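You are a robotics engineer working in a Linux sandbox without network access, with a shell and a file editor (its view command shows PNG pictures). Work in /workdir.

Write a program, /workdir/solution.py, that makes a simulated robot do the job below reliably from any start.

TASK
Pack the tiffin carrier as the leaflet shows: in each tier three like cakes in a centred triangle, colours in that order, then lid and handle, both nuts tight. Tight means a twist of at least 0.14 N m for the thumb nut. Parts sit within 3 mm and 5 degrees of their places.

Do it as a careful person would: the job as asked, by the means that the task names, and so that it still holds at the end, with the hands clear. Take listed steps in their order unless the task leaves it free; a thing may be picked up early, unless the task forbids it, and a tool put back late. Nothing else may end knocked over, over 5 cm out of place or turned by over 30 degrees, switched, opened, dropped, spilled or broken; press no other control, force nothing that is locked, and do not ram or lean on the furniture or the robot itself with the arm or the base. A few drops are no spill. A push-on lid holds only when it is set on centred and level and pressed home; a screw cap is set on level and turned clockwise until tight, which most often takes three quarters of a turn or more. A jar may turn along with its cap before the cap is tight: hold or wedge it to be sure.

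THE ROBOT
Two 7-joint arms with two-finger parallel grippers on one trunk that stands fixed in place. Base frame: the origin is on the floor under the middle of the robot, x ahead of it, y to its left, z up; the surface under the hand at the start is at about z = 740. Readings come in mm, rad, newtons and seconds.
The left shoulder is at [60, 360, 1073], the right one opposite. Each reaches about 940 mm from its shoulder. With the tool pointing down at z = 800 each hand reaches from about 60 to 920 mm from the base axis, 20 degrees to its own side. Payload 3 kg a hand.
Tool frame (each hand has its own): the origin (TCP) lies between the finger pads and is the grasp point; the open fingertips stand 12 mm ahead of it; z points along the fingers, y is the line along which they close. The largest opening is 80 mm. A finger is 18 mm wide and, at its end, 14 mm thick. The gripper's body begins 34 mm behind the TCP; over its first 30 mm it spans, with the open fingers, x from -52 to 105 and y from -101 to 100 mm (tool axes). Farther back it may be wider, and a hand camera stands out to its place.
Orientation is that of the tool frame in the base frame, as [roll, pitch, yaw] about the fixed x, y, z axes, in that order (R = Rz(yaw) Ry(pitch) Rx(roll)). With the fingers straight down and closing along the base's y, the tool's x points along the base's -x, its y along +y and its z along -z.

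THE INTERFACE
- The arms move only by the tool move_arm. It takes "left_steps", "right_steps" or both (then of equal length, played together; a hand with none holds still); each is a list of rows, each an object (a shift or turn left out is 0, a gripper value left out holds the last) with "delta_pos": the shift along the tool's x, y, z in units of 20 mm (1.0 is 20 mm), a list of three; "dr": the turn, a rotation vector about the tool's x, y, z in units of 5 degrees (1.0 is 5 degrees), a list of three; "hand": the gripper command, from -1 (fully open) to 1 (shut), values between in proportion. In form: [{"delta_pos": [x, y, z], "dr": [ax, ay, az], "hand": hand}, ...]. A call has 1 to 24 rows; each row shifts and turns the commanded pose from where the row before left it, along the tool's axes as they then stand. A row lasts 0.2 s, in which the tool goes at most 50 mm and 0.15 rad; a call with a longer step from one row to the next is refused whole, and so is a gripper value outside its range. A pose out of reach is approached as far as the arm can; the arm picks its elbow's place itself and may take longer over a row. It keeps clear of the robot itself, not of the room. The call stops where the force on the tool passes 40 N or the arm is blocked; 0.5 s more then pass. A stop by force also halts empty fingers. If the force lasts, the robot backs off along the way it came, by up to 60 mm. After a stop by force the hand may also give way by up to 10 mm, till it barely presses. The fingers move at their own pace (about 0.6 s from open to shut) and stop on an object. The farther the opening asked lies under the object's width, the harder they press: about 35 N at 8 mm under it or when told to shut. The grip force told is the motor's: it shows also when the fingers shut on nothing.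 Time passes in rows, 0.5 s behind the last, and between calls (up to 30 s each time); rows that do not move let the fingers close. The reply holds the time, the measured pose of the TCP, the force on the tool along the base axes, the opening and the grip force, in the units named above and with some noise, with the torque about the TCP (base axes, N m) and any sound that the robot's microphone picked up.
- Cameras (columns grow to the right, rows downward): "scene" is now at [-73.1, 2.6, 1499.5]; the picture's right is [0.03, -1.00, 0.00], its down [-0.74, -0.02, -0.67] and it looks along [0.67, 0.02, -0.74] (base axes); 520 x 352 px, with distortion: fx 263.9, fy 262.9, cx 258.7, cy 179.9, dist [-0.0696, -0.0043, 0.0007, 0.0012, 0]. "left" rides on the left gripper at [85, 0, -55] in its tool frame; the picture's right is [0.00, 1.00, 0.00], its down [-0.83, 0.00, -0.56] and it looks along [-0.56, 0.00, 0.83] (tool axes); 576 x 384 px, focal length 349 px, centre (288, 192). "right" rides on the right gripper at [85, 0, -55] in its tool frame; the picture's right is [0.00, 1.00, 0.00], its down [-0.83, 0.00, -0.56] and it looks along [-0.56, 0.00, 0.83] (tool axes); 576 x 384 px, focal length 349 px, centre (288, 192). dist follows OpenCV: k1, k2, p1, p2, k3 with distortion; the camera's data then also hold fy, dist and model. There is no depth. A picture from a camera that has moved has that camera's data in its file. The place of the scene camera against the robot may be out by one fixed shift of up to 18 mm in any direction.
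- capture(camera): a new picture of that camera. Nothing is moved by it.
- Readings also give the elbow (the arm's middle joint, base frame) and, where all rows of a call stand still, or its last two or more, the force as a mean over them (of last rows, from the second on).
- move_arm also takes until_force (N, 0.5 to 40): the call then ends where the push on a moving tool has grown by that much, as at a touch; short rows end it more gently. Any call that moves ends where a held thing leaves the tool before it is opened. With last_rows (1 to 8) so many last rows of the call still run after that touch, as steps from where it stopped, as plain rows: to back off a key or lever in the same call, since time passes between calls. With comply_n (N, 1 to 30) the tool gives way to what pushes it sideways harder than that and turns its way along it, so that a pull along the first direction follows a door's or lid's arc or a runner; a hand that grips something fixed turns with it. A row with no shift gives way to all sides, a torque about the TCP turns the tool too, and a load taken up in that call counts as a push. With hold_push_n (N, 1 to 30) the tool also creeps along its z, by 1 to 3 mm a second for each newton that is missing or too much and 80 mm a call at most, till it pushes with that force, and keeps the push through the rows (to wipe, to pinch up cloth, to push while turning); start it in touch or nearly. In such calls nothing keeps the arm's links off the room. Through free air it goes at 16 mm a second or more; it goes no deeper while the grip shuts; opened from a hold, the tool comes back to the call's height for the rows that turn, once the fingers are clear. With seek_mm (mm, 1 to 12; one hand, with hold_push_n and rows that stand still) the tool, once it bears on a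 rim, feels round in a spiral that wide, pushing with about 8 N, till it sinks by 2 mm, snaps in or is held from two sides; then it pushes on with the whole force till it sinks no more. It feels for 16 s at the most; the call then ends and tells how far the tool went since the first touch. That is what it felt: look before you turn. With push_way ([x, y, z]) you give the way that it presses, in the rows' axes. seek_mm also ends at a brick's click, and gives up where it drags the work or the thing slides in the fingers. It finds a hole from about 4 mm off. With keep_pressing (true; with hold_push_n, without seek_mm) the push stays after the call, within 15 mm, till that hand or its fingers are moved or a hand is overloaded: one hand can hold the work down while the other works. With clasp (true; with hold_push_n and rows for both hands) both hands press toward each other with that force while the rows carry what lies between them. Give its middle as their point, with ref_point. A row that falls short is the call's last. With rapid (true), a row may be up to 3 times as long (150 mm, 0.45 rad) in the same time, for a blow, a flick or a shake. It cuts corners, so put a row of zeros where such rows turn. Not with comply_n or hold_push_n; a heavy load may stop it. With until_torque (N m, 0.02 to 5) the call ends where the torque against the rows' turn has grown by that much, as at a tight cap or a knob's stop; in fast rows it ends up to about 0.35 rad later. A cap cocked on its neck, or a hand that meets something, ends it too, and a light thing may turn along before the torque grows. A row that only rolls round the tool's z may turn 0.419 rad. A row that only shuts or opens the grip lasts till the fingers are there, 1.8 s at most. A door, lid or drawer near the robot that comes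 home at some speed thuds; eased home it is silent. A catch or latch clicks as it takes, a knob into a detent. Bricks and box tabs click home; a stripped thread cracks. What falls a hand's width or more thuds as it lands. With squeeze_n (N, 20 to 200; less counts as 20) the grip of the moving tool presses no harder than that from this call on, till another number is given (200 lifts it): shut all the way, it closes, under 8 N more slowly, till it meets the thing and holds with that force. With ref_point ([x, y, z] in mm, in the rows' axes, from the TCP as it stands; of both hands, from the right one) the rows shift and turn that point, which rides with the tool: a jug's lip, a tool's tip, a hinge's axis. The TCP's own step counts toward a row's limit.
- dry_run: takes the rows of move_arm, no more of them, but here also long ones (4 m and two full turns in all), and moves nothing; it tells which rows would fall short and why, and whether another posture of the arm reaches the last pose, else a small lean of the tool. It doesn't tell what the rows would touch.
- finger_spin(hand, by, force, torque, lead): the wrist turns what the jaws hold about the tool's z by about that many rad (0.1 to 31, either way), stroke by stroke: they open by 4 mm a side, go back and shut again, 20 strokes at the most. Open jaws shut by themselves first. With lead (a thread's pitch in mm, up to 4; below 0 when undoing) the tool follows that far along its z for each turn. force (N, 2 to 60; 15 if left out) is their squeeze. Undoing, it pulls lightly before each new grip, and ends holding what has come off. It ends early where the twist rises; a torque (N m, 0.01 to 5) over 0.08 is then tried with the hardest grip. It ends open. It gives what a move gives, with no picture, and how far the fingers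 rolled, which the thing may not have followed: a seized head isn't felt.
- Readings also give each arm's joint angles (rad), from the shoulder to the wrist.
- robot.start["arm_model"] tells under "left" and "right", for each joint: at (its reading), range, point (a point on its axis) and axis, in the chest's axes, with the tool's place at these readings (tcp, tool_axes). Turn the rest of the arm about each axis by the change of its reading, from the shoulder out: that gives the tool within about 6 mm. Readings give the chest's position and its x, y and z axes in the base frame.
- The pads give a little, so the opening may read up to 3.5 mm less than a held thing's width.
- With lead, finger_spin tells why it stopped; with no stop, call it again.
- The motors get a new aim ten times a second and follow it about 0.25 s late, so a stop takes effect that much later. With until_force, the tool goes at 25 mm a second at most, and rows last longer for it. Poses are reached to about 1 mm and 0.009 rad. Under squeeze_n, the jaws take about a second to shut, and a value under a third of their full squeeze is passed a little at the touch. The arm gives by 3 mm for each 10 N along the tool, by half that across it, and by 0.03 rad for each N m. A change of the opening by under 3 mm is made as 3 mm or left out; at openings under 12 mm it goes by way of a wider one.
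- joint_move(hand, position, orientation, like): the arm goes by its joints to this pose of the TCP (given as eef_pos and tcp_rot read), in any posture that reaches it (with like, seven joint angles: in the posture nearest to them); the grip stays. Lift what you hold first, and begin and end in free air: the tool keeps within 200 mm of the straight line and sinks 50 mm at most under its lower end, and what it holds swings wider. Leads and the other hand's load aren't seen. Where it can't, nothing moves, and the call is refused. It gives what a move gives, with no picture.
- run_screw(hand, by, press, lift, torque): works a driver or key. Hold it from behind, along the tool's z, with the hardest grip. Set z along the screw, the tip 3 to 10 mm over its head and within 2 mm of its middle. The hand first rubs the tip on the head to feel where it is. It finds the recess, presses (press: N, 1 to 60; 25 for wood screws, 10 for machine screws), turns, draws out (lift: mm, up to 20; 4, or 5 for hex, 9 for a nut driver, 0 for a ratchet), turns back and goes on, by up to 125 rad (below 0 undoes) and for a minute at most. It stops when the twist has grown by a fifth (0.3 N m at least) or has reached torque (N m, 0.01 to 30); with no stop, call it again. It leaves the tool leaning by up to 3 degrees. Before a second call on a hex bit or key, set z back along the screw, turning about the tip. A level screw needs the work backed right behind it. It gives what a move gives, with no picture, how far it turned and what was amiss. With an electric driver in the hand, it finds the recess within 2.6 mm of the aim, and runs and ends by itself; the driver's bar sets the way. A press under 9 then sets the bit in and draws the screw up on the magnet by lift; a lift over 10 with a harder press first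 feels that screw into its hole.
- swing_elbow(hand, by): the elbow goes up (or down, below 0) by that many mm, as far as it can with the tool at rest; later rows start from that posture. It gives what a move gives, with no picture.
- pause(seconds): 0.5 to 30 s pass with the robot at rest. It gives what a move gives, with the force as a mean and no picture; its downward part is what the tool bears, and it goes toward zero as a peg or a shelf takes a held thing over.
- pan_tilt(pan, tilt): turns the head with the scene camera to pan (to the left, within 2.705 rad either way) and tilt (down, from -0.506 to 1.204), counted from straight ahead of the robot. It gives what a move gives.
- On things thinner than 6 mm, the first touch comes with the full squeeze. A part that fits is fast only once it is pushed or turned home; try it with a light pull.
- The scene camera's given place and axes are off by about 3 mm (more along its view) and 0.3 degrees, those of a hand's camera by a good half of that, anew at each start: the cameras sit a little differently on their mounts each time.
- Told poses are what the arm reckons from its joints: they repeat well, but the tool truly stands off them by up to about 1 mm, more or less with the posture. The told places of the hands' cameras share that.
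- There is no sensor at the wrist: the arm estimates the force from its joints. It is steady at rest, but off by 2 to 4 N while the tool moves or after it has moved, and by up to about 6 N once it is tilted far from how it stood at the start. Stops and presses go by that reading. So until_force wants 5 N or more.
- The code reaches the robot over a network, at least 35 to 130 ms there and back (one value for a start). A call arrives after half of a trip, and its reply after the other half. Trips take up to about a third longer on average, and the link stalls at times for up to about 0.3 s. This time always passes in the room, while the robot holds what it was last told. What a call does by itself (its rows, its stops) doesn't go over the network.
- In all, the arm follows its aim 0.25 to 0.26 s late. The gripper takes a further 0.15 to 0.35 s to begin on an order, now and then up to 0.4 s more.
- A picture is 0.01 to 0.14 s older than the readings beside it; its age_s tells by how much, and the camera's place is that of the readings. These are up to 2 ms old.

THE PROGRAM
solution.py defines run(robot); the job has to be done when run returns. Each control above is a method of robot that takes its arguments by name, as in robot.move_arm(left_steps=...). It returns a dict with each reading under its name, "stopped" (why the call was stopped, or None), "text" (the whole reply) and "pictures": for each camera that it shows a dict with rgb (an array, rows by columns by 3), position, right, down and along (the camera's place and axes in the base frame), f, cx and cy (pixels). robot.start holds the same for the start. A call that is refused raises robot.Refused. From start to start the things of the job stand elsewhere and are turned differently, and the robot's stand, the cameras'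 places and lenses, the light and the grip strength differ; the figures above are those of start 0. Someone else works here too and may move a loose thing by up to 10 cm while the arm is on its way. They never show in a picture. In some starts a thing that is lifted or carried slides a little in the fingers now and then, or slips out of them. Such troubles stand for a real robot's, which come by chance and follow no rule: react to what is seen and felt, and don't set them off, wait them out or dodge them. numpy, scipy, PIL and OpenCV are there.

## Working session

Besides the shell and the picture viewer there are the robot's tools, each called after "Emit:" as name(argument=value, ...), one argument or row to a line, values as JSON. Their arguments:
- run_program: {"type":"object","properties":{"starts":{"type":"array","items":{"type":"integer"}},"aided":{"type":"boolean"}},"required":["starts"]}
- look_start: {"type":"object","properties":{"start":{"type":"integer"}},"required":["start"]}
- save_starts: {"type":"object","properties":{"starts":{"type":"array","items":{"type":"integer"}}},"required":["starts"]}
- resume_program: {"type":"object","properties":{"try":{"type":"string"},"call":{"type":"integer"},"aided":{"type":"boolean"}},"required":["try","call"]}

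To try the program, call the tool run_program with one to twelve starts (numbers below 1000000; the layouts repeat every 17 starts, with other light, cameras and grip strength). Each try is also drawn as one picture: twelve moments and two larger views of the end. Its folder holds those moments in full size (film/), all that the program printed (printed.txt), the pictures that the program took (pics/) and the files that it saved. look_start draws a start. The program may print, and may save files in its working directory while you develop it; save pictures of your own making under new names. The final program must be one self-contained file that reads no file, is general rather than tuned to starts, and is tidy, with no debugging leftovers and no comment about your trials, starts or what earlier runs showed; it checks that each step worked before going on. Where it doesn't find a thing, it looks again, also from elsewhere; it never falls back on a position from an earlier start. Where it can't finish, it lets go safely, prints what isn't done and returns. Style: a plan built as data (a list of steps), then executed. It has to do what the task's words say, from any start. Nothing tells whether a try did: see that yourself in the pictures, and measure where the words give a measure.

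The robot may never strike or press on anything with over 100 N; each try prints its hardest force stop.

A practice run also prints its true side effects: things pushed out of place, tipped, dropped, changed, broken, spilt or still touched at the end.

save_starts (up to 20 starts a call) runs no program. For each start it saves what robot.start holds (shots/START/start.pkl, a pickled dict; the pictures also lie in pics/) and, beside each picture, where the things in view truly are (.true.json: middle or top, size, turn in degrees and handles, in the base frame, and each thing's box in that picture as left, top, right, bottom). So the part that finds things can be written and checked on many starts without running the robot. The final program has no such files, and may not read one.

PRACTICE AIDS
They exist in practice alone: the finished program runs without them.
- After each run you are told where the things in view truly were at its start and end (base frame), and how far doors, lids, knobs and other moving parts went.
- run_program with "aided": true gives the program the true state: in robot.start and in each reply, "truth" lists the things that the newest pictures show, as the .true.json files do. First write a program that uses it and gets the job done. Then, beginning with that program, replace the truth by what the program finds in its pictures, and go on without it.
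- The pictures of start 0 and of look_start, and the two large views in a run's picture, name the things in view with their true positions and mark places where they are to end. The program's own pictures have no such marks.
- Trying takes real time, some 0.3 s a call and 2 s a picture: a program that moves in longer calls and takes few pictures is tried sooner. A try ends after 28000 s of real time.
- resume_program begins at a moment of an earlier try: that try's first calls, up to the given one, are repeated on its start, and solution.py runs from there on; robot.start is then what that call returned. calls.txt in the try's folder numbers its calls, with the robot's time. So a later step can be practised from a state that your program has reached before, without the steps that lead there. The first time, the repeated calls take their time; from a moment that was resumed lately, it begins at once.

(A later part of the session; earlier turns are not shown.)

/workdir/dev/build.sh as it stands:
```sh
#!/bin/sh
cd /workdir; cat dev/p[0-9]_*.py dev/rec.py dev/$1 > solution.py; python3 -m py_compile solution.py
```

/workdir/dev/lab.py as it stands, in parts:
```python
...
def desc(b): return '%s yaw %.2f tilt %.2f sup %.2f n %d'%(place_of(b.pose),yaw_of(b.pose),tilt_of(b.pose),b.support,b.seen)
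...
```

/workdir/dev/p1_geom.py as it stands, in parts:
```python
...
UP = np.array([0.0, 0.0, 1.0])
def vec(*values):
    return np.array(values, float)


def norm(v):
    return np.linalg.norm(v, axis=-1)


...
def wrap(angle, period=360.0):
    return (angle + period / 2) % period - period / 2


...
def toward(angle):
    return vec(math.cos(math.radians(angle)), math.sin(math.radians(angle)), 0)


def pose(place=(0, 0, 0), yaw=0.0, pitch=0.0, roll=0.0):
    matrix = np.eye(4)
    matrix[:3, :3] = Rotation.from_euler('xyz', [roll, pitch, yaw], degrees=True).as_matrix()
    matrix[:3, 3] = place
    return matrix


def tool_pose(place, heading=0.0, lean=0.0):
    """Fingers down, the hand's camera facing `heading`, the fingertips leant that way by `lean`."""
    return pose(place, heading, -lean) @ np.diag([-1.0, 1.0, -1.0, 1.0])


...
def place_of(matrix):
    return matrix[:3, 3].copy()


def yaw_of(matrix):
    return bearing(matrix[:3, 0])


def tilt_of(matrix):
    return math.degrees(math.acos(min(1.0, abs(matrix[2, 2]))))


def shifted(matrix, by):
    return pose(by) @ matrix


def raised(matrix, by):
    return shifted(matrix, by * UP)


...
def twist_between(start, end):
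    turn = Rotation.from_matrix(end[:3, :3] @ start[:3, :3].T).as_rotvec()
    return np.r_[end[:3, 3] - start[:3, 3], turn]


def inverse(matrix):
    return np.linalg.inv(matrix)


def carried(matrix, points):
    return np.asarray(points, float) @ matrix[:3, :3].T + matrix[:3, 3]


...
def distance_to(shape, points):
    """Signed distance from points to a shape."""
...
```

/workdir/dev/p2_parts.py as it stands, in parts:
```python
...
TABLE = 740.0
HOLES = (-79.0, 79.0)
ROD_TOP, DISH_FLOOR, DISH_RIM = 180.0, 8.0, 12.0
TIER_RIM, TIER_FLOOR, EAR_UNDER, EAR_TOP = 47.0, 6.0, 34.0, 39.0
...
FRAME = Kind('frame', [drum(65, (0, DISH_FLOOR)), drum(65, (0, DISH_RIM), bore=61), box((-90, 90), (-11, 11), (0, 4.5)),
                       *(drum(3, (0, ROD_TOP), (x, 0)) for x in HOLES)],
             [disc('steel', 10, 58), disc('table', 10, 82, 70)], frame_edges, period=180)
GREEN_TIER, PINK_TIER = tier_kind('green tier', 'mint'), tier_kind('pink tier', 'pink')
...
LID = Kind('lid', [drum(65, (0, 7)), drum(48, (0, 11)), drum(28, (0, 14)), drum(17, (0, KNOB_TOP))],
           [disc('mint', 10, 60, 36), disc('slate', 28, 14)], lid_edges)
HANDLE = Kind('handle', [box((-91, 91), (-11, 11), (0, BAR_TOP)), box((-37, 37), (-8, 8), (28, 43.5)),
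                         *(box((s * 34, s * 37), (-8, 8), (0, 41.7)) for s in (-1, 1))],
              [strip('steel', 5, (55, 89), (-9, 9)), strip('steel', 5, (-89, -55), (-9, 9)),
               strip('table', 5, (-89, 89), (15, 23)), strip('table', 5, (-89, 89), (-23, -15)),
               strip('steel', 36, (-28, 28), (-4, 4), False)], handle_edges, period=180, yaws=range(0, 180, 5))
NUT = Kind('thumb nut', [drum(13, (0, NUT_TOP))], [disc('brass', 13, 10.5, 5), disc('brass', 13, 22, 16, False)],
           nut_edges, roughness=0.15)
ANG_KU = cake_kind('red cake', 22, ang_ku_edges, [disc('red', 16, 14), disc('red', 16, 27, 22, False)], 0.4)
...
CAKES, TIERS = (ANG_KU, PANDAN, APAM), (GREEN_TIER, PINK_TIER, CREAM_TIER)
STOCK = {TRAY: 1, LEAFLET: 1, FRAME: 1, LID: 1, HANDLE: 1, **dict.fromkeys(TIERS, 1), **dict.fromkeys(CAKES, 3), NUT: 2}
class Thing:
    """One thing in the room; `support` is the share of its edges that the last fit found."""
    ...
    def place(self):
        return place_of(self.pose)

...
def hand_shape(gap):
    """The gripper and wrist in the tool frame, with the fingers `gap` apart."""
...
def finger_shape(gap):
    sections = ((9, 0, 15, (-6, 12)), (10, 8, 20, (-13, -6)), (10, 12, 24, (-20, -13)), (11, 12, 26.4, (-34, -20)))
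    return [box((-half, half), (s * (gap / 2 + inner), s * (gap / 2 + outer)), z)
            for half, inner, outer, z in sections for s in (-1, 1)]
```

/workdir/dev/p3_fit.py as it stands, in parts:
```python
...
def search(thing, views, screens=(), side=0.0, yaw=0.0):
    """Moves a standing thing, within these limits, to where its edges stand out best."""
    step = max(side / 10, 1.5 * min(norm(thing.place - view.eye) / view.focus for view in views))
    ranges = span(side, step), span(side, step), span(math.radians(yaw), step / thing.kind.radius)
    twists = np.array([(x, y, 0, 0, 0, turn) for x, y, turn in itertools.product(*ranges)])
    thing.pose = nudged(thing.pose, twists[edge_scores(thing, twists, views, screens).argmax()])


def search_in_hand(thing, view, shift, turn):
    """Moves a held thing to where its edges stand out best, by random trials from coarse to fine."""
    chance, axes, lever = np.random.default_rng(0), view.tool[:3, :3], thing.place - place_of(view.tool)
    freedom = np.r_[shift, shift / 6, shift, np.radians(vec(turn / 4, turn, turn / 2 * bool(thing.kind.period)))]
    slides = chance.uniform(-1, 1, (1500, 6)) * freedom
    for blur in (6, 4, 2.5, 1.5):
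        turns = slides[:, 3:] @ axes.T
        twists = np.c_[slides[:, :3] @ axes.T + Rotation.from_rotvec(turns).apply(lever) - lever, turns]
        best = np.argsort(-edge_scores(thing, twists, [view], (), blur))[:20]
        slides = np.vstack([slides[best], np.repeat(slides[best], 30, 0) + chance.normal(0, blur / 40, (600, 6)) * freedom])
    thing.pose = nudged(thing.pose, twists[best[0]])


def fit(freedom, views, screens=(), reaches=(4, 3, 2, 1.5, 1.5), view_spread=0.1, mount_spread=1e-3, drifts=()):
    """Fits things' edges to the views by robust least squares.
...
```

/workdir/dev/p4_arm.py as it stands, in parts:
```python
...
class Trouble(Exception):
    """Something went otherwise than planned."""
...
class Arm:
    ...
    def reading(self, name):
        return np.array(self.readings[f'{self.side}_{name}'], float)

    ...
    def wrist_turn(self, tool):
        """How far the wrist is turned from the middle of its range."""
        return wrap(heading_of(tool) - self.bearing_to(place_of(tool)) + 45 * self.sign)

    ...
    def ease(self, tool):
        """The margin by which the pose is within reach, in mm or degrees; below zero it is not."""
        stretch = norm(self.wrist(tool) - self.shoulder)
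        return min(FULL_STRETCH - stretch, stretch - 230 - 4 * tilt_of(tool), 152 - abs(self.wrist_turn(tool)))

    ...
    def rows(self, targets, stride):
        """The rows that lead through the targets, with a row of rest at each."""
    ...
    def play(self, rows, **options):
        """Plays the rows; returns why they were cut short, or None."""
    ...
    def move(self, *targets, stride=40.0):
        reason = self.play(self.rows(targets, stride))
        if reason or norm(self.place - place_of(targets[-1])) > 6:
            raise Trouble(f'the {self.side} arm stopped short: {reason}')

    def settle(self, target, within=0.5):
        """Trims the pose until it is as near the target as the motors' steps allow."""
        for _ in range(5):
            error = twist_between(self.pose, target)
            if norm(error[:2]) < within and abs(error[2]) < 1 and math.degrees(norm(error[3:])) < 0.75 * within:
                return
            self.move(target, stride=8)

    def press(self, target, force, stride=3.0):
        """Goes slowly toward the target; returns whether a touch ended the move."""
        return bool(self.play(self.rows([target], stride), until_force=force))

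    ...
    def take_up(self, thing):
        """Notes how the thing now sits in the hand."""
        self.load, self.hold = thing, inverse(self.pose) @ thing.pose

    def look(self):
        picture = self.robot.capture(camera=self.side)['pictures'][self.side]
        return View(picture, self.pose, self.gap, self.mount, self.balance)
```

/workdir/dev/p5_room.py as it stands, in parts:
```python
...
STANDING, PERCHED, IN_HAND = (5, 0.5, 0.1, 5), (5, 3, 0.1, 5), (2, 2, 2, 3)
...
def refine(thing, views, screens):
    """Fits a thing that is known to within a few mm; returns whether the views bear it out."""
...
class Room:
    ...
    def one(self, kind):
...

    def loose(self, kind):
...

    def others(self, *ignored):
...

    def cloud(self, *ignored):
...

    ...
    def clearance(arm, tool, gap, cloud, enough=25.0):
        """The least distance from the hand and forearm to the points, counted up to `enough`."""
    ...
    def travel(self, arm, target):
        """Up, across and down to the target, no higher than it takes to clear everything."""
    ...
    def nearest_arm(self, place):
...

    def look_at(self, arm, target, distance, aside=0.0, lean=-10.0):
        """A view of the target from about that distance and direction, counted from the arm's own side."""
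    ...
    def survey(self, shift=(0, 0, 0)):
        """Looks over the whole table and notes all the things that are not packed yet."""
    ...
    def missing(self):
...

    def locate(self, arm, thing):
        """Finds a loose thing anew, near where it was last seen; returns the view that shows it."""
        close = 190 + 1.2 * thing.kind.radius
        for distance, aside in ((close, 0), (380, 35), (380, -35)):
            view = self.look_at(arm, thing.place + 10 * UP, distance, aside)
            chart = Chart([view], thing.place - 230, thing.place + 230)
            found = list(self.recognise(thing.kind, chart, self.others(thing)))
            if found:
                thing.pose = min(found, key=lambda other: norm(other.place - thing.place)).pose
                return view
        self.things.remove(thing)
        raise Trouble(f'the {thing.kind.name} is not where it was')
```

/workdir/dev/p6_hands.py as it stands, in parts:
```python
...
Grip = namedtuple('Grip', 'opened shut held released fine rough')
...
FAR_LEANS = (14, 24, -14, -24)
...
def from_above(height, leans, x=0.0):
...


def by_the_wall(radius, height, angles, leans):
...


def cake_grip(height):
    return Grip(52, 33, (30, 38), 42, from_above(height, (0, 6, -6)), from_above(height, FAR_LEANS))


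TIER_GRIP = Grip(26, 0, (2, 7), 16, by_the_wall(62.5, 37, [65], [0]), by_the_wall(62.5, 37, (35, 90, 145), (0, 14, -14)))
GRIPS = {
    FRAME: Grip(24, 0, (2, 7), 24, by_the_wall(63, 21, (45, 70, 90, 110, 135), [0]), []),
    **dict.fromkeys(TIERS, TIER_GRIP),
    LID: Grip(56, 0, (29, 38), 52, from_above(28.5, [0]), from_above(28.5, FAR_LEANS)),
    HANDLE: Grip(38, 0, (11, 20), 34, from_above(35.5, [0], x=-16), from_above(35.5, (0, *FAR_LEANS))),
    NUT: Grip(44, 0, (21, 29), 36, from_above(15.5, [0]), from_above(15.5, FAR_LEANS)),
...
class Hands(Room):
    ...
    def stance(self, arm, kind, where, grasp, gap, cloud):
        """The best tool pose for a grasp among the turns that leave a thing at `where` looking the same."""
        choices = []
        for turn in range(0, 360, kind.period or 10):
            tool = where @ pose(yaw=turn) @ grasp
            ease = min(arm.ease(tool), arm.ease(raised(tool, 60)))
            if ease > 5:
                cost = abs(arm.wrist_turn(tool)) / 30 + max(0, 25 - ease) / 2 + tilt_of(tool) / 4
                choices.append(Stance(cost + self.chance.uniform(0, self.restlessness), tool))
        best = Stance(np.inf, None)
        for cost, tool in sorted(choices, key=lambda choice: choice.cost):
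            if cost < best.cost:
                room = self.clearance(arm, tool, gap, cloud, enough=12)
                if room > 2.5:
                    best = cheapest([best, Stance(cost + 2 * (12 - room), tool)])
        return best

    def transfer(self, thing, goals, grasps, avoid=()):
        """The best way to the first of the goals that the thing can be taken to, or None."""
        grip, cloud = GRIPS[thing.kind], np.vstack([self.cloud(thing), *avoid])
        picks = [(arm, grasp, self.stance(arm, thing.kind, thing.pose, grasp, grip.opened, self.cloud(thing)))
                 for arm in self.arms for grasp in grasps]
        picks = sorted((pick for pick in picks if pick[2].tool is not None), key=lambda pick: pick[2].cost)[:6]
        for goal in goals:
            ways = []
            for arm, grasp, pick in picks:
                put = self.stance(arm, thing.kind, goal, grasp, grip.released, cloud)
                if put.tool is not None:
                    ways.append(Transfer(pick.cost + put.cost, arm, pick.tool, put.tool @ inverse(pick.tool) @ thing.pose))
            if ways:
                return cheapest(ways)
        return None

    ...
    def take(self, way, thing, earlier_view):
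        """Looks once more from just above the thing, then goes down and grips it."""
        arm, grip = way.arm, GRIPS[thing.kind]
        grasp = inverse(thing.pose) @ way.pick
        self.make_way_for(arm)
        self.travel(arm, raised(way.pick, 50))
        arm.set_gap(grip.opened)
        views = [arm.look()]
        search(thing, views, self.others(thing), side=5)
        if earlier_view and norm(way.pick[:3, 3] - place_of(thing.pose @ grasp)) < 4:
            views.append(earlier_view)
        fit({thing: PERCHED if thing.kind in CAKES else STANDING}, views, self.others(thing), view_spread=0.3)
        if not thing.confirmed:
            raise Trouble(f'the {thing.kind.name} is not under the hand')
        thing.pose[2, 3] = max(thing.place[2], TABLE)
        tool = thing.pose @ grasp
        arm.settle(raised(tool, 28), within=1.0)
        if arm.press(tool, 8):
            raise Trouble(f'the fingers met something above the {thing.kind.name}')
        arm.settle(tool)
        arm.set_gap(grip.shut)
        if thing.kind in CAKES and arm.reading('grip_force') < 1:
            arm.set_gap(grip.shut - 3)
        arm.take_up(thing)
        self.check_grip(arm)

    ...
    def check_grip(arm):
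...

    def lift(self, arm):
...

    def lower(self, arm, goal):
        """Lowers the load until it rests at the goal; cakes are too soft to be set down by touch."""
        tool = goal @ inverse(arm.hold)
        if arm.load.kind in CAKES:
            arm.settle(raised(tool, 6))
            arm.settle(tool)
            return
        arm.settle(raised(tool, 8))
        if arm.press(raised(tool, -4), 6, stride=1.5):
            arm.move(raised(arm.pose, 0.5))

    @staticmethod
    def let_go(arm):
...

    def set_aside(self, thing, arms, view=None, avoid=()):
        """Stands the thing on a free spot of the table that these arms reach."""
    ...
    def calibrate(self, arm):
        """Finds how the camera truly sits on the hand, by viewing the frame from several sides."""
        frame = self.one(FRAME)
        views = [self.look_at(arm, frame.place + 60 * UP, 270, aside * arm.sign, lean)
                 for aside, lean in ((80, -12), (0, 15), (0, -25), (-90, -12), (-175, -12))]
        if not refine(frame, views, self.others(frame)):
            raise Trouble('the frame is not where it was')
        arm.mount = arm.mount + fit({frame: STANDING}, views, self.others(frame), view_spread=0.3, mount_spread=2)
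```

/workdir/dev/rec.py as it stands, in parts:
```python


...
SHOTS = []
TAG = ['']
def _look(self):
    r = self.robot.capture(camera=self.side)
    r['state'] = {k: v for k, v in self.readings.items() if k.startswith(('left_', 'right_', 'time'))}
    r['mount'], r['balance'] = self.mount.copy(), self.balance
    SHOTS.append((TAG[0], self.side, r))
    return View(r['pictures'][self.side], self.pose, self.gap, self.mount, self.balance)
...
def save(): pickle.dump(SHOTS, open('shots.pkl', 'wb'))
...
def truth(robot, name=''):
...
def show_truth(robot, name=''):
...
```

View /workdir/tmp/s.png

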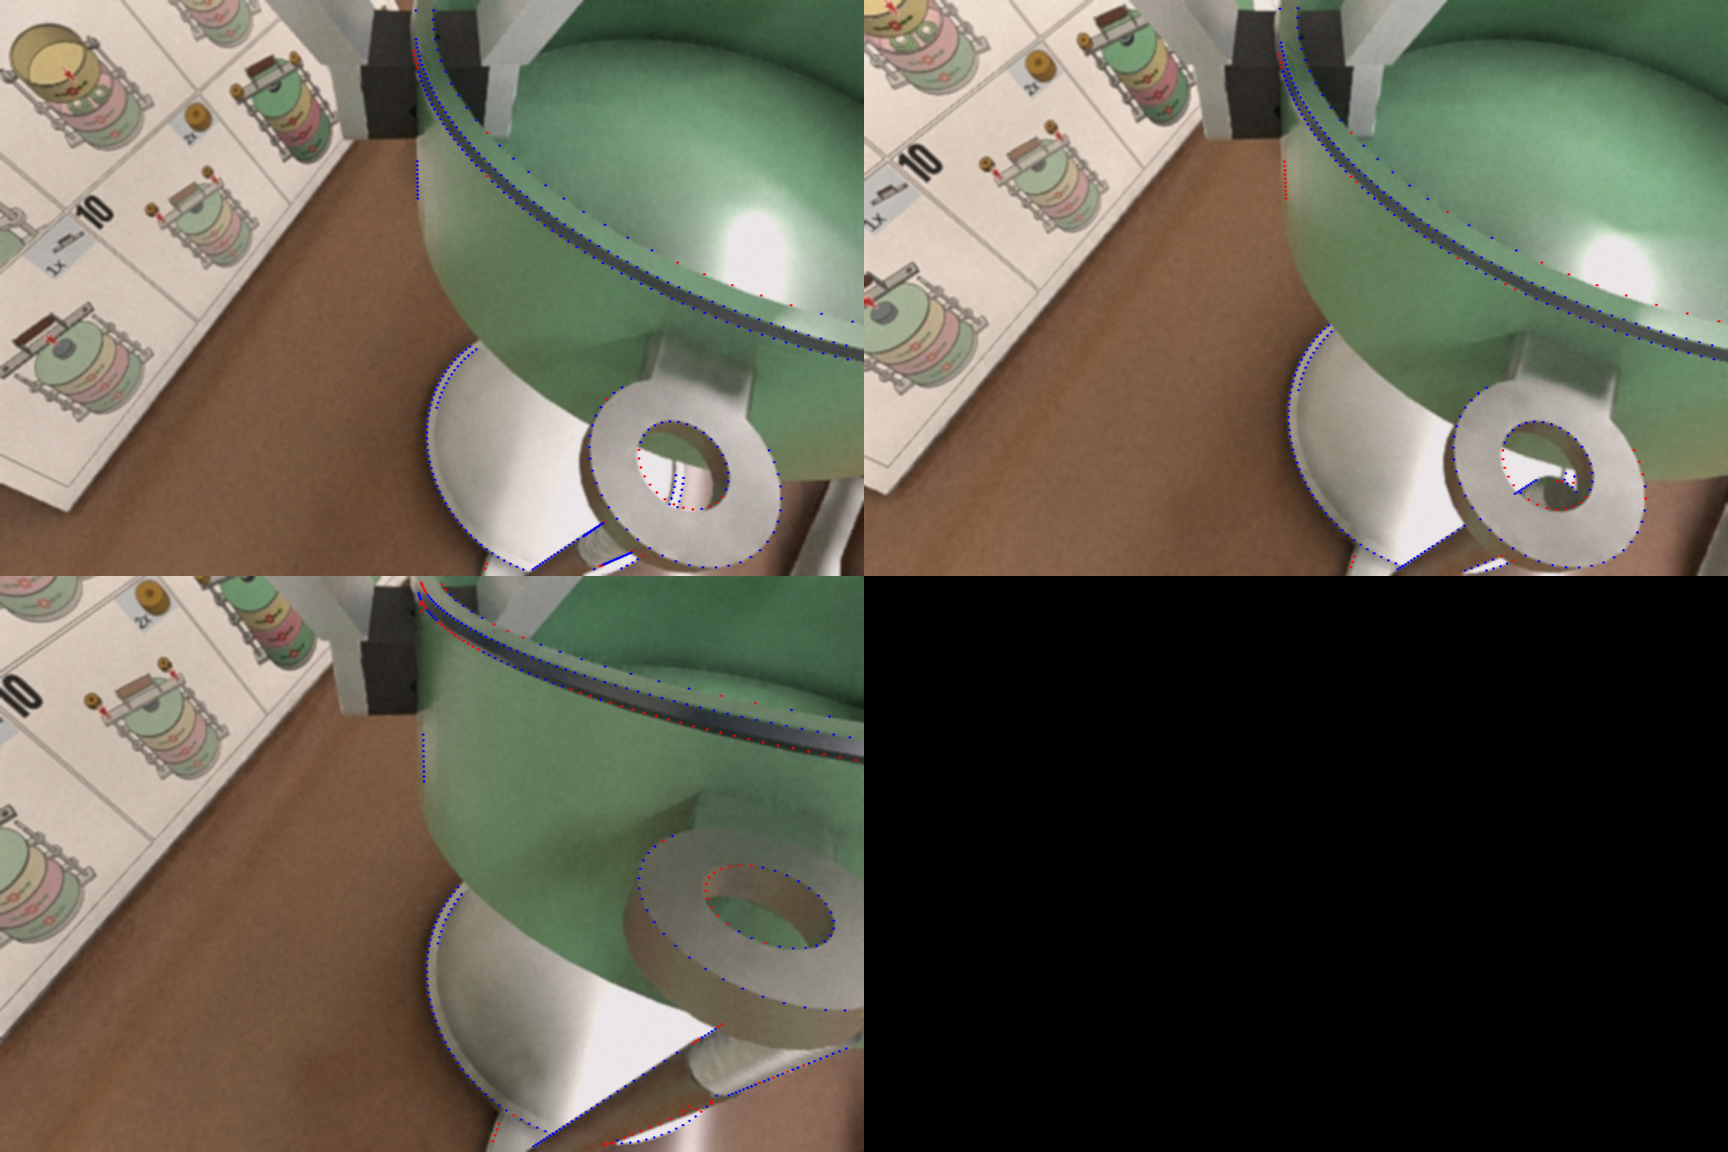

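```bash
cd /workdir; python3 - <<'E'
p='dev/p3_fit.py'; s=open(p).read()
s=s.replace("np.radians(vec(turn / 4, turn, turn / 2 * bool(thing.kind.period)))]","np.radians(vec(turn / 2 * (thing.kind is HANDLE), turn, turn / 2 * (thing.kind in TIERS)))]")
open(p,'w').write(s)
p='dev/p6_hands.py'; s=open(p).read()
s=s.replace("by_the_wall(62.5, 37, [65], [0]), by_the_wall(62.5, 37, (35, 90, 145), (0, 14, -14)))","by_the_wall(62.5, 37, [63], [0]),\n                 by_the_wall(62.5, 37, (45, 81, 99, 135), (0, 14, -14)))")
s=s.replace("Grip(26, 0, (2, 7), 16,","Grip(26, 0, (2, 7), 16,")
a=s.index("        if not refine(frame, views")
s=s[:a]+'''        sightings = [Thing(FRAME, frame.pose) for _ in views]
        for sighting, view in zip(sightings, views):
            search(sighting, [view], self.others(frame), side=10, yaw=2)
            fit({sighting: STANDING}, [view], self.others(frame))
        correction = fit({frame: STANDING}, views, self.others(frame), view_spread=0.3, mount_spread=2,
                         drifts=[frame.place - sighting.place for sighting in sightings])
        if frame.support < 0.75:
            raise Trouble('the views of the frame do not agree')
        arm.mount = arm.mount + correction
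'''
open(p,'w').write(s)
E
cat > dev/p7_pack.py <<'E'


# ---------------------------------------------------------------- packing

NUDGED = (1.5, 0.4, 0.1, 0.5)


def levelled(matrix):
    return pose(place_of(matrix), yaw_of(matrix))


class Packer(Hands):
    """Builds the carrier up, one part at a time."""

    def carrier(self):
        """The parts by which the carrier's place is told: the frame, and the top tier or the lid."""
        return [self.one(FRAME)] + [thing for thing in self.packed if thing.kind in (*TIERS, LID)][-1:]

    def fit_carrier(self, views):
        parts = self.carrier()
        screens = self.others(*parts)
        before = parts[-1].place
        trial = Thing(parts[-1].kind, parts[-1].pose)
        search(trial, views[:1], screens + parts[:-1], side=7)
        if norm(trial.place - before) > 2.5:
            for thing in self.packed:
                thing.pose = shifted(thing.pose, trial.place - before)
        fit(dict.fromkeys(parts, NUDGED), views, screens, view_spread=0.2)
        if not parts[-1].confirmed:
            raise Trouble('the carrier is not where it was')

    def measure_carrier(self, arm):
        top = self.one(FRAME).place + 130 * UP
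        self.fit_carrier([self.look_at(arm, top, 230, aside * arm.sign, -18) for aside in (10, -80)])

    def sight_load(self, arm):
        """Measures how the load sits in the fingers; returns the view and how far the load had slid."""
        self.check_grip(arm)
        view, load = arm.look(), arm.load
        kept, slid = Thing(load.kind, load.pose), Thing(load.kind, load.pose)
        search_in_hand(slid, view, 8, 0 if load.kind in CAKES else 12)
        for trial in (kept, slid):
            fit({trial: IN_HAND if load.kind not in CAKES else (2, 1, 0.1, 1)}, [view])
        best = slid if slid.seen > 1.1 * kept.seen else kept
        LOG('sight', arm, load, kept, slid)  # DEV
        if not best.confirmed:
            raise Trouble(f'the {load.kind.name} cannot be made out in the hand')
        ends = [(x, 0, EAR_TOP) for x in HOLES] if load.kind.period else [(0, 0, 0)]
        moved = np.abs(carried(best.pose, ends) - carried(load.pose, ends))[:, 2].max()
        load.pose = best.pose
        arm.take_up(load)
        return view, moved

    def put(self, arm, base, seat):
        """Brings the load over its seat, aligns it by sight and lowers it there."""
        load, frame = arm.load, self.one(FRAME)

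        def over_seat(height):
            goal = levelled(base.pose) @ seat
            return raised(goal, frame.place[2] + height - goal[2, 3]) @ inverse(arm.hold)

        self.travel(arm, over_seat(ROD_TOP + 14))
        self.fit_carrier([self.sight_load(arm)[0]])
        if load.kind.period:
            meeting = ROD_TOP - (EAR_UNDER if load.kind in TIERS else 0)
            for _ in range(4):
                arm.settle(over_seat(meeting + 7), within=0.35)
                LOG('aligned', arm, twist_between(arm.pose, over_seat(meeting + 7)) * [1, 1, 1, 57, 57, 57])  # DEV
                caught = arm.press(over_seat(meeting - 7), 8, stride=2)
                LOG('engaged', arm, caught)  # DEV
                if self.sight_load(arm)[1] < 3 and not caught:
                    break
                arm.move(over_seat(meeting + 12), stride=8)
                self.fit_carrier([self.sight_load(arm)[0]])
            else:
                raise Trouble(f'the {load.kind.name} does not go onto the rods')
        else:
            arm.move(over_seat(base.place[2] - frame.place[2] + TIER_RIM + 12), stride=15)
            self.fit_carrier([self.sight_load(arm)[0]])
        self.lower(arm, levelled(base.pose) @ seat)
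        LOG('seated', arm, carried(inverse(base.pose), load.place))  # DEV
        self.let_go(arm)
        self.packed.append(load)

    def bring(self, thing, base, seat):
        """Packs one loose thing, standing it nearer first if no arm can do so in one go."""
        grip, goal = GRIPS[thing.kind], levelled(base.pose) @ seat
        way = self.transfer(thing, [goal], grip.fine)
        arm = way.arm if way else self.nearest_arm(thing.place)
        if way and (thing.kind.period or thing.kind is NUT):
            self.measure_carrier(arm)
        view = self.locate(arm, thing)
        way = self.transfer(thing, [levelled(base.pose) @ seat], grip.fine)
        if not way:
            self.set_aside(thing, [arm], view)
            return self.bring(thing, base, seat)
        seat = inverse(levelled(base.pose)) @ way.goal
        self.take(way, thing, view)
        LOG('taken', way.arm, thing, way.cost)  # DEV
        self.lift(way.arm)
        self.put(way.arm, base, levelled(seat))
E
python3 - <<'E'
p='/workdir/dev/p5_room.py'; s=open(p).read()
s=s.replace("for distance, aside in ((close, 0), (380, 35), (380, -35)):","for distance, aside in ((close, 30 * arm.sign), (380, 0), (380, -70 * arm.sign)):")
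open(p,'w').write(s)
p='/workdir/dev/rec.py'; s=open(p).read()
s=s.replace("    SHOTS.append((TAG[0], self.side, r))","    r['things'] = [(t.kind.name, t.pose.copy(), t in ROOM[0].packed, t is self.load) for t in ROOM[0].things] if ROOM else []\n    SHOTS.append((TAG[0], self.side, r))")
s=s.replace("TAG = ['']","TAG = ['']\nROOM = []")
s+='''def _fmt(x, arm):
    if isinstance(x, Thing):
        h = inverse(arm.pose) @ x.pose
        return '%s %s in hand %s tilt %.1f sup %.2f/%d' % (x.kind.name, x.place, place_of(h), tilt_of(x.pose), x.support, x.seen)
    return '%.2f' % x if isinstance(x, float) else str(x)
def LOG(tag, arm, *items):
    print('[%d]' % (len(SHOTS) - 1), '%.0fs' % arm.readings['time'], arm.side[0], tag, 'gap %.1f grip %.1f Fz %.1f' % (arm.gap, arm.reading('grip_force'), arm.reading('contact_force')[2]), '\\n        '.join(_fmt(x, arm) for x in items))
'''
open(p,'w').write(s)
p='/workdir/dev/p6_hands.py'; s=open(p).read()
s=s.replace('''        arm.settle(raised(tool, 8))
        if arm.press(raised(tool, -4), 6, stride=1.5):
            arm.move(raised(arm.pose, 0.5))
''','''        if not arm.press(raised(tool, 8), 10, stride=5):
            arm.settle(raised(tool, 8))
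            arm.press(raised(tool, -8), 6, stride=1.5)
''')
open(p,'w').write(s)
E
cat > dev/e3.py <<'E'
def run(robot):
    H = Packer(robot); ROOM.append(H)
    try:
        TAG[0] = 'survey'; H.survey(); print(H.missing())
        frame = H.one(FRAME); H.packed.append(frame)
        if toward(yaw_of(frame.pose) + 90)[0] < 0: frame.pose = frame.pose @ pose(yaw=180)
        for arm in H.arms[::-1]:
            TAG[0] = 'calib'; H.calibrate(arm); print(arm.side, arm.mount[:3], np.degrees(arm.mount[3:]), frame.place, yaw_of(frame.pose), frame.support)
        z = DISH_FLOOR
        for kind, cake in zip(TIERS, CAKES):
            TAG[0] = kind.name; tier = H.one(kind)
            H.bring(tier, frame, pose((0, 0, z)))
            z = tier.place[2] - TABLE + 43
            for u, v in ((0, 26), (22.5, -13), (-22.5, -13)) if kind is GREEN_TIER else ():
                TAG[0] = cake.name
                H.bring(H.loose(cake)[0], tier, pose((u, v, TIER_FLOOR)))
        TAG[0] = 'lid'; lid = H.one(LID); H.bring(lid, tier, pose((0, 0, 45)))
        TAG[0] = 'handle'; H.bring(H.one(HANDLE), frame, pose((0, 0, lid.place[2] - TABLE + 30)))
        H.measure_carrier(H.arms[0])
    except Trouble as e:
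        print('TROUBLE', e)
    finally:
        save()
E
dev/build.sh e3.py
```

```text
(no output)
```

Emit:
run_program(
  starts=[0],
  aided=true,
)

```text
start 0: the program ran to its end; ended at 1529 s after 928 calls; force stops 0; side effects: tingkat red2 is still touched; picture: runs/012_start0/film.png
truly, at the start (base frame, mm): tiffin frame middle [643.0, 101.0, 830.0], turned -92.0 degrees; tiffin tier middle [695.0, 310.0, 763.0], turned -78.0 degrees; ang ku cake middle [422.0, 40.0, 751.0], turned -162.0 degrees; ang ku cake middle [785.0, -260.0, 751.0], turned -114.0 degrees; ang ku cake middle [414.0, -215.0, 751.0], turned -58.0 degrees; tiffin tier middle [718.0, -113.0, 763.0], turned -94.0 degrees; pandan cup cake middle [573.0, -229.0, 757.0], turned -112.0 degrees; pandan cup cake middle [417.0, -132.0, 751.0], turned 4.0 degrees; pandan cup cake middle [685.0, -339.0, 751.0], turned 87.0 degrees; tiffin tier middle [828.0, 552.0, 763.0], turned -171.0 degrees; apam cake middle [416.0, 145.0, 753.0], turned 149.0 degrees; apam cake middle [717.0, -273.0, 753.0], turned 84.0 degrees; apam cake middle [537.0, -60.0, 759.0], turned -111.0 degrees; tiffin lid middle [493.0, 315.0, 755.0], turned -117.0 degrees; tiffin handle middle [503.0, 95.0, 762.0], turned -110.0 degrees; thumb nut middle [859.0, 350.0, 747.0], turned 42.0 degrees
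truly, at the end (base frame, mm): tiffin frame middle [643.0, 101.0, 830.0], turned -92.0 degrees; tiffin tier middle [642.0, 102.0, 771.0], turned -92.0 degrees; ang ku cake middle [422.0, 40.0, 751.0], turned -162.0 degrees; ang ku cake middle [785.0, -260.0, 751.0], turned -114.0 degrees; ang ku cake middle [480.0, -440.0, 775.0], turned -45.0 degrees; tiffin tier middle [718.0, -113.0, 763.0], turned -94.0 degrees; pandan cup cake middle [573.0, -229.0, 757.0], turned -112.0 degrees; pandan cup cake middle [417.0, -132.0, 751.0], turned 4.0 degrees; pandan cup cake middle [685.0, -339.0, 751.0], turned 87.0 degrees; tiffin tier middle [828.0, 552.0, 763.0], turned -171.0 degrees; apam cake middle [416.0, 145.0, 753.0], turned 149.0 degrees; apam cake middle [717.0, -273.0, 753.0], turned 84.0 degrees; apam cake middle [537.0, -60.0, 759.0], turned -111.0 degrees; tiffin lid middle [493.0, 315.0, 755.0], turned -117.0 degrees; tiffin handle middle [503.0, 95.0, 762.0], turned -110.0 degrees; thumb nut middle [743.0, -332.0, 747.0], turned 87.0 degrees
[]
right [ 0.98 -1.19  0.08] [-0.04 -0.01 -0.12] [643.07 101.79 739.64] -91.7378330674714 0.9261213720316622
left [ 2.28 -0.96 -1.3 ] [ 0.19  0.03 -0.08] [642.21 102.07 739.81] -91.58654984383226 0.9574044585987261
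[21] 116s l taken gap 2.7 grip 35.2 Fz 0.8 green tier [694.46 310.86 740.  ] in hand [  0.07 -61.93  36.85] tilt 0.1 sup 0.98/668
        5.33
[22] 121s l sight gap 2.7 grip 35.2 Fz 0.3 green tier [642.9  101.66 934.1 ] in hand [  0.07 -61.93  36.85] tilt 0.4 sup 0.98/668
        green tier [642.83 101.01 935.27] in hand [ -0.48 -62.29  35.69] tilt 1.1 sup 0.91/211
        green tier [642.73 101.26 934.89] in hand [ -0.22 -62.27  36.06] tilt 0.8 sup 0.92/214
[22] 127s l aligned gap 2.7 grip 35.3 Fz 0.4 [-0.38  0.41  0.28 -0.04 -0.04 -0.03]
[22] 130s l engaged gap 2.7 grip 35.7 Fz 0.1 False
[23] 130s l sight gap 2.7 grip 35.7 Fz 0.1 green tier [642.32 101.91 879.19] in hand [ -0.48 -62.29  35.69] tilt 0.1 sup 0.98/668
        green tier [642.39 101.74 879.45] in hand [ -0.66 -62.29  35.43] tilt 0.4 sup 0.91/210
        green tier [641.4  101.37 880.12] in hand [ -0.57 -63.34  34.75] tilt 1.3 sup 0.92/212
[23] 144s l seated gap 2.7 grip 35.2 Fz 0.0 [-0.02  0.63  9.94]
TROUBLE the right arm stopped short: stopped in row 4 (right hand): the held thing left the tool; the commanded pose is now the measured one
```

```bash
cd /workdir; cat >> dev/lab.py <<'E'
KINDS={k.name:k for k in STOCK}
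class FakeRobot:
    def __init__(s,state):
        s.start={'chest position':[0,0,1073],'pictures':{c:{'rgb':np.zeros((8,8,3),np.uint8)} for c in ('left','right')},**state}
def room_at(shot,cls=None):
    r=shot[2]; H=(cls or Packer)(FakeRobot(r['state']))
    for n,p,packed,held in r['things']:
        t=Thing(KINDS[n],p); H.things.append(t)
        if packed: H.packed.append(t)
        if held: H.held=t
    H.table_top=np.float32([[390,-620],[1090,-620],[1090,680],[390,680]]).reshape(-1,1,2)
    return H
def LOG(*a): pass
E
cat > tmp/t10.py <<'E'
exec(open('/workdir/dev/lab.py').read())
sh=load('012'); print(len(sh))
H=room_at(sh[24]); tier=H.one(GREEN_TIER); cake=H.loose(ANG_KU)[0]; print(cake.place,desc(tier))
goal=levelled(tier.pose)@pose((0,26,6)); cloud=H.cloud(cake)
for arm in H.arms:
  for g in GRIPS[ANG_KU].fine:
    for turn in (90,270):
        tool=goal@pose(yaw=turn)@g
        near=carried(inverse(tool),cloud)
        d=[distance_to([s],near).min() for s in hand_shape(42)]
        print(arm.side,turn,'%.0f %.0f %.1f'%(arm.ease(tool),arm.wrist_turn(tool),H.clearance(arm,tool,42,cloud,12)),np.round(d).astype(int))
print([ (s[0],s[1][0],np.round(place_of([t for t in s[2]['things'] if t[0]=='red cake'][0][1])).tolist()) for s in sh[24:40]])
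E
python3 tmp/t10.py
```

```text
120
[ 414.71 -214.04  733.75] [642.7  101.61 749.78] yaw 88.41 tilt 0.31 sup 0.00 n 0
left 90 40 -112 0.6 [ 4 12 48 35 49 15 19 23 45  7  7  7  6  4  3  1  1]
left 270 84 68 0.6 [ 4 12 48 35 10 15 35 37 44  7  7  6  7  3  4  1  1]
left 90 40 -112 -5.8 [-6 11 45 32 36  2 23 14 36  7  7  7  7  4  4  3  3]
left 270 84 68 0.6 [ 7 10 50 39  5 23 41 26 41  7  7  6  6  2  3  1  1]
left 90 40 -112 0.6 [ 7 10 50 39 59 23 16 33 54  7  7  6  6  3  2  1  1]
left 270 84 68 -5.8 [-6 11 45 32 17  2 29 42 48  7  7  7  7  4  4  3  3]
right 90 58 94 0.6 [ 4 12 48 35 49 15 19 23 45  7  7  7  6  4  3  1  1]
right 270 65 -86 0.6 [ 4 12 48 35 10 15 35 37 44  7  7  6  7  3  4  1  1]
right 90 49 94 -5.8 [-6 11 45 32 36  2 23 14 36  7  7  7  7  4  4  3  3]
right 270 66 -86 0.6 [ 7 10 50 39  5 23 41 26 41  7  7  6  6  2  3  1  1]
right 90 58 94 0.6 [ 7 10 50 39 59 23 16 33 54  7  7  6  6  3  2  1  1]
right 270 49 -86 -5.8 [-6 11 45 32 17  2 29 42 48  7  7  7  7  4  4  3  3]
[('red cake', 'r', [415.0, -214.0, 734.0]), ('red cake', 'r', [415.0, -215.0, 738.0]), ('red cake', 'r', [480.0, -440.0, 740.0]), ('red cake', 'r', [480.0, -441.0, 737.0]), ('red cake', 'r', [480.0, -440.0, 740.0]), ('red cake', 'r', [480.0, -441.0, 737.0]), ('red cake', 'r', [480.0, -440.0, 740.0]), ('red cake', 'r', [481.0, -440.0, 737.0]), ('red cake', 'r', [479.0, -439.0, 740.0]), ('red cake', 'r', [481.0, -440.0, 737.0]), ('red cake', 'r', [480.0, -440.0, 740.0]), ('red cake', 'r', [480.0, -441.0, 737.0]), ('red cake', 'r', [480.0, -440.0, 740.0]), ('red cake', 'r', [481.0, -441.0, 737.0]), ('red cake', 'r', [480.0, -440.0, 740.0]), ('red cake', 'r', [481.0, -442.0, 737.0])]
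```

```bash
cd /workdir; tail -12 runs/012_start0/calls.txt; ls runs/012_start0/pics | wc -l; ls runs/012_start0/pics | tail -3; python3 dev/show.py 012_start0 "[22,23,24,25,118,119]" 3 0.9
```

```text
917 1507.5 s move_arm
918 1509.1 s move_arm
919 1513.6 s move_arm
920 1515.1 s move_arm
921 1515.2 s capture
922 1519.5 s move_arm
923 1521.3 s move_arm
924 1521.4 s capture
925 1522.9 s move_arm
926 1525.7 s move_arm
927 1527.1 s move_arm
928 1528.6 s move_arm
246
984_right.png
987_right.json
987_right.png
```

View /workdir/tmp/s.png

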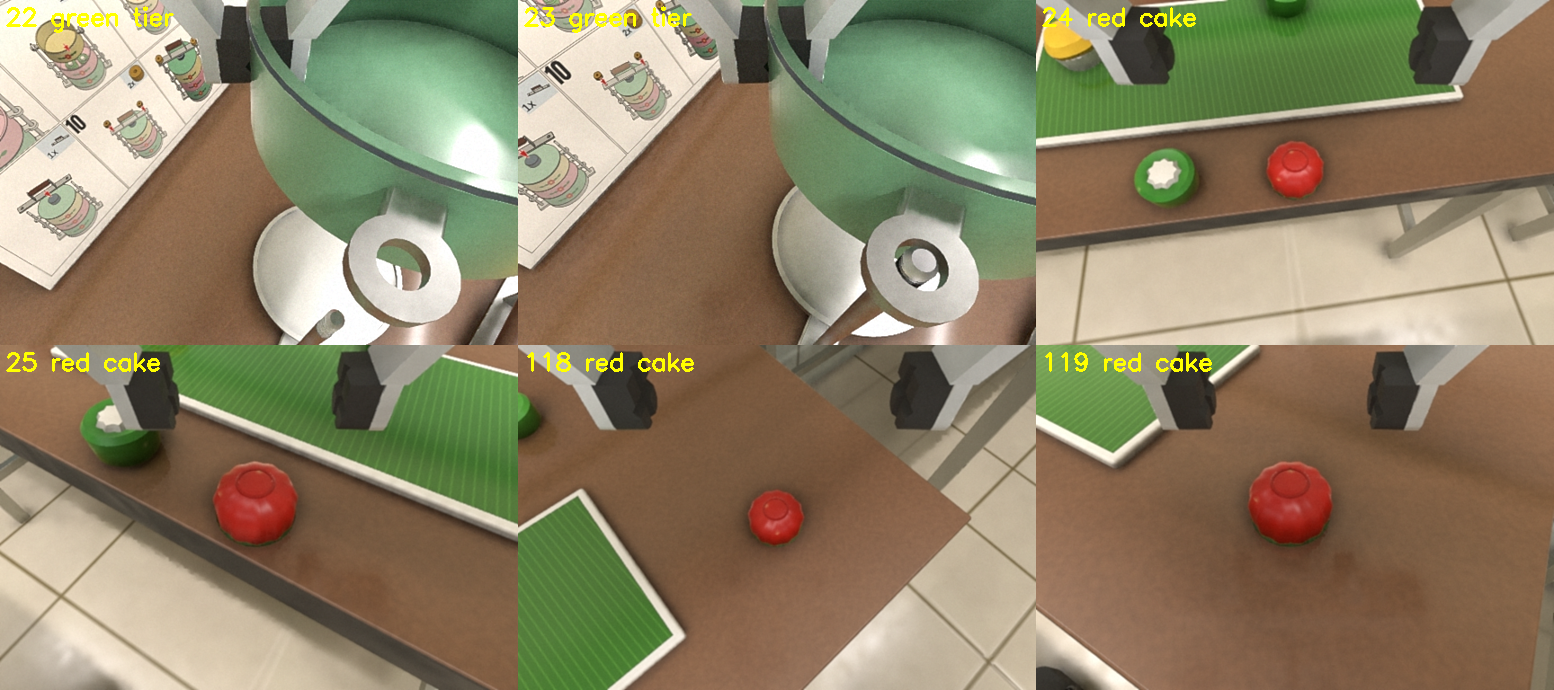

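View /workdir/runs/012_start0/film.png

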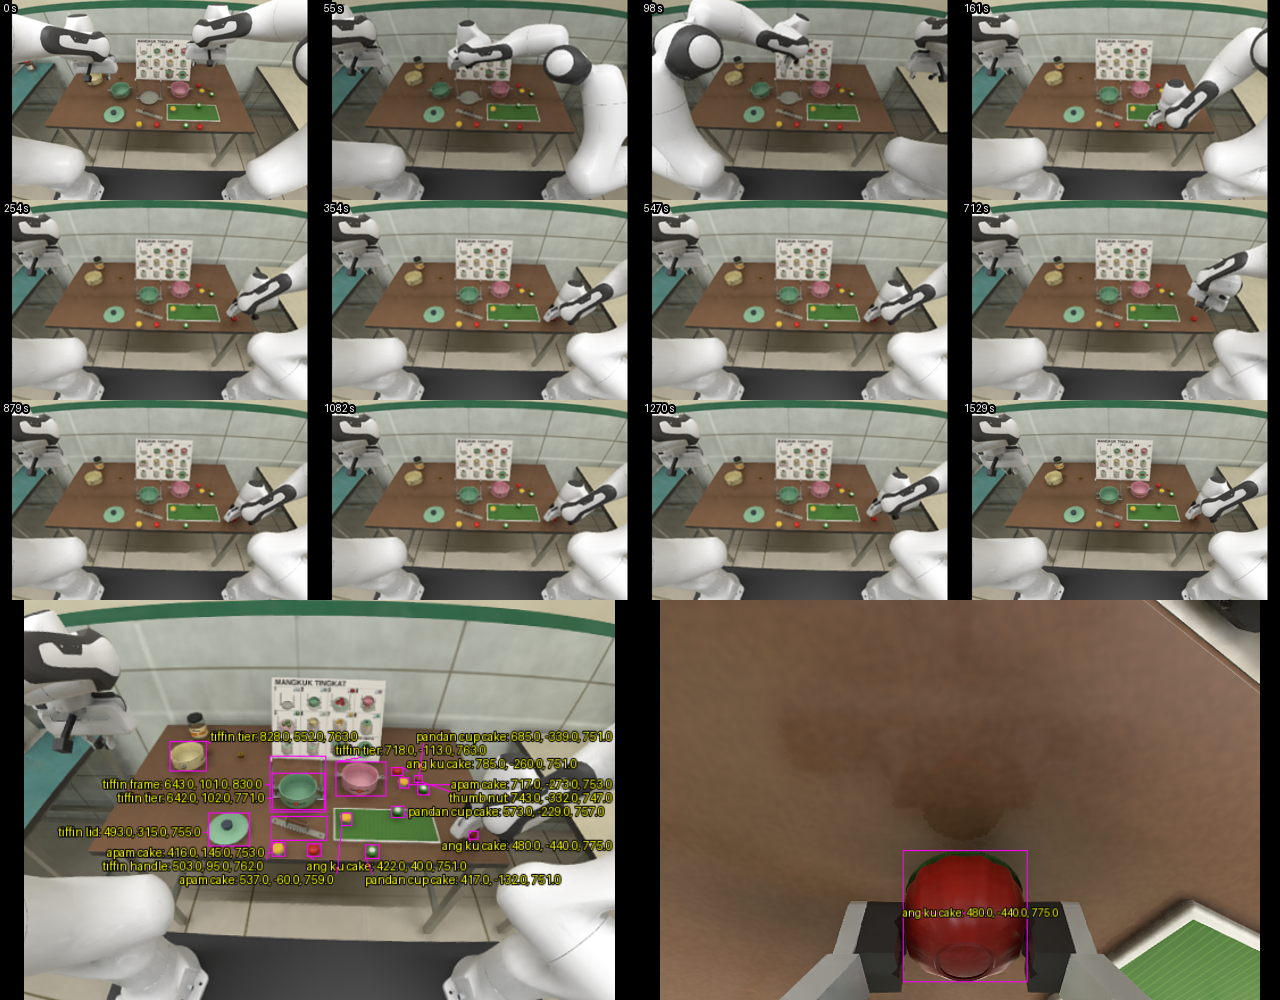

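```bash
cd /workdir; python3 - <<'E'
p='/workdir/dev/p2_parts.py'; s=open(p).read()
s=s.replace("sections = ((9, 0, 15, (-6, 12)), (10, 8, 20, (-13, -6)), (10, 12, 24, (-20, -13)), (11, 12, 26.4, (-34, -20)))",
"sections = ((9, 0, 15, (-6, 12)), (9.5, 8, 19, (-13, -6)), (10, 12, 23, (-20, -13)), (10.5, 12, 26, (-34, -20)))")
open(p,'w').write(s)
p='/workdir/dev/p6_hands.py'; s=open(p).read()
s=s.replace("return Grip(52, 33, (30, 38), 42, from_above(height, (0, 6, -6)), from_above(height, FAR_LEANS))",
"fine = [tool_pose((x, 0, height)) for x in (0, 1, -1, 3, -3)]\n    return Grip(52, 32.5, (29, 38), 41, fine, from_above(height, FAR_LEANS))")
s=s.replace("if room > 2.5:","if room > 1.5:")
s=s.replace("""        thing.pose[2, 3] = max(thing.place[2], TABLE)
""","""        LOG('under', arm, thing)  # DEV
        thing.pose[2, 3] = max(thing.place[2], TABLE)
""")
s=s.replace("key=lambda pick: pick[2].cost)[:6]","key=lambda pick: pick[2].cost)[:10]")
open(p,'w').write(s)
p='/workdir/dev/p4_arm.py'; s=open(p).read()
s=s.replace('''        reason = self.play(self.rows(targets, stride))
        if reason or norm(self.place - place_of(targets[-1])) > 6:
            raise Trouble(f'the {self.side} arm stopped short: {reason}')
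''','''        reason = self.play(self.rows(targets, stride))
        if reason or norm(self.place - place_of(targets[-1])) > 6:
            raise Trouble(f'the {self.side} arm stopped short: {reason}')
''')
open(p,'w').write(s)
E
cat > dev/e3.py <<'E'
def run(robot):
    H = Packer(robot); ROOM.append(H)
    try:
        TAG[0] = 'survey'; H.survey(); print(H.missing())
        frame = H.one(FRAME); H.packed.append(frame)
        if toward(yaw_of(frame.pose) + 90)[0] < 0: frame.pose = frame.pose @ pose(yaw=180)
        for arm in H.arms[::-1]:
            TAG[0] = 'calib'; H.calibrate(arm); print(arm.side, arm.mount[:3], np.degrees(arm.mount[3:]), frame.place, yaw_of(frame.pose), frame.support)
        z = DISH_FLOOR
        for kind, cake in zip(TIERS, CAKES):
            TAG[0] = kind.name; tier = H.one(kind)
            H.bring(tier, frame, pose((0, 0, z)))
            if abs(wrap(yaw_of(tier.pose) - yaw_of(frame.pose))) > 90: tier.pose = tier.pose @ pose(yaw=180)
            t = min(truth(robot, 'tier'), key=lambda t: norm(t['centre'] - tier.place - 23 * UP)); print(t)
            tier.pose[2, 3] = t['foot_top_z'][0]
            z = tier.place[2] - TABLE + 44
            for u, v in ((0, 26), (22.5, -13), (-22.5, -13)):
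                TAG[0] = cake.name; c = H.loose(cake)[0]
                H.bring(c, tier, pose((u, v, TIER_FLOOR)))
                t = min(truth(robot, 'cake'), key=lambda t: norm(t['centre'] - c.place - 11 * UP)); print(t['centre'], t['foot_top_z'], t['tilt'], 'goal', carried(tier.pose, (u, v, 0)))
            TAG[0] = 'check'; H.measure_carrier(H.arms[1])
        TAG[0] = 'lid'; lid = H.one(LID); H.bring(lid, tier, pose((0, 0, 45)))
        show_truth(robot, 'lid')
        TAG[0] = 'handle'; H.bring(H.one(HANDLE), frame, pose((0, 0, lid.place[2] - TABLE + 30)))
        show_truth(robot, 'handle')
        H.measure_carrier(H.arms[0])
    except Trouble as e:
        print('TROUBLE', e)
    finally:
        save()
E
sed -i 's/    def bring(self, thing, base, seat):/    def bring(self, thing, base, seat, staged=False):/; s/            self.set_aside(thing, \[arm\], view)/            if staged:\n                raise Trouble(f"no arm can pack the {thing.kind.name}")\n            self.set_aside(thing, [arm], view)/; s/return self.bring(thing, base, seat)/return self.bring(thing, base, seat, True)/' dev/p7_pack.py
dev/build.sh e3.py
```

```text
(no output)
```

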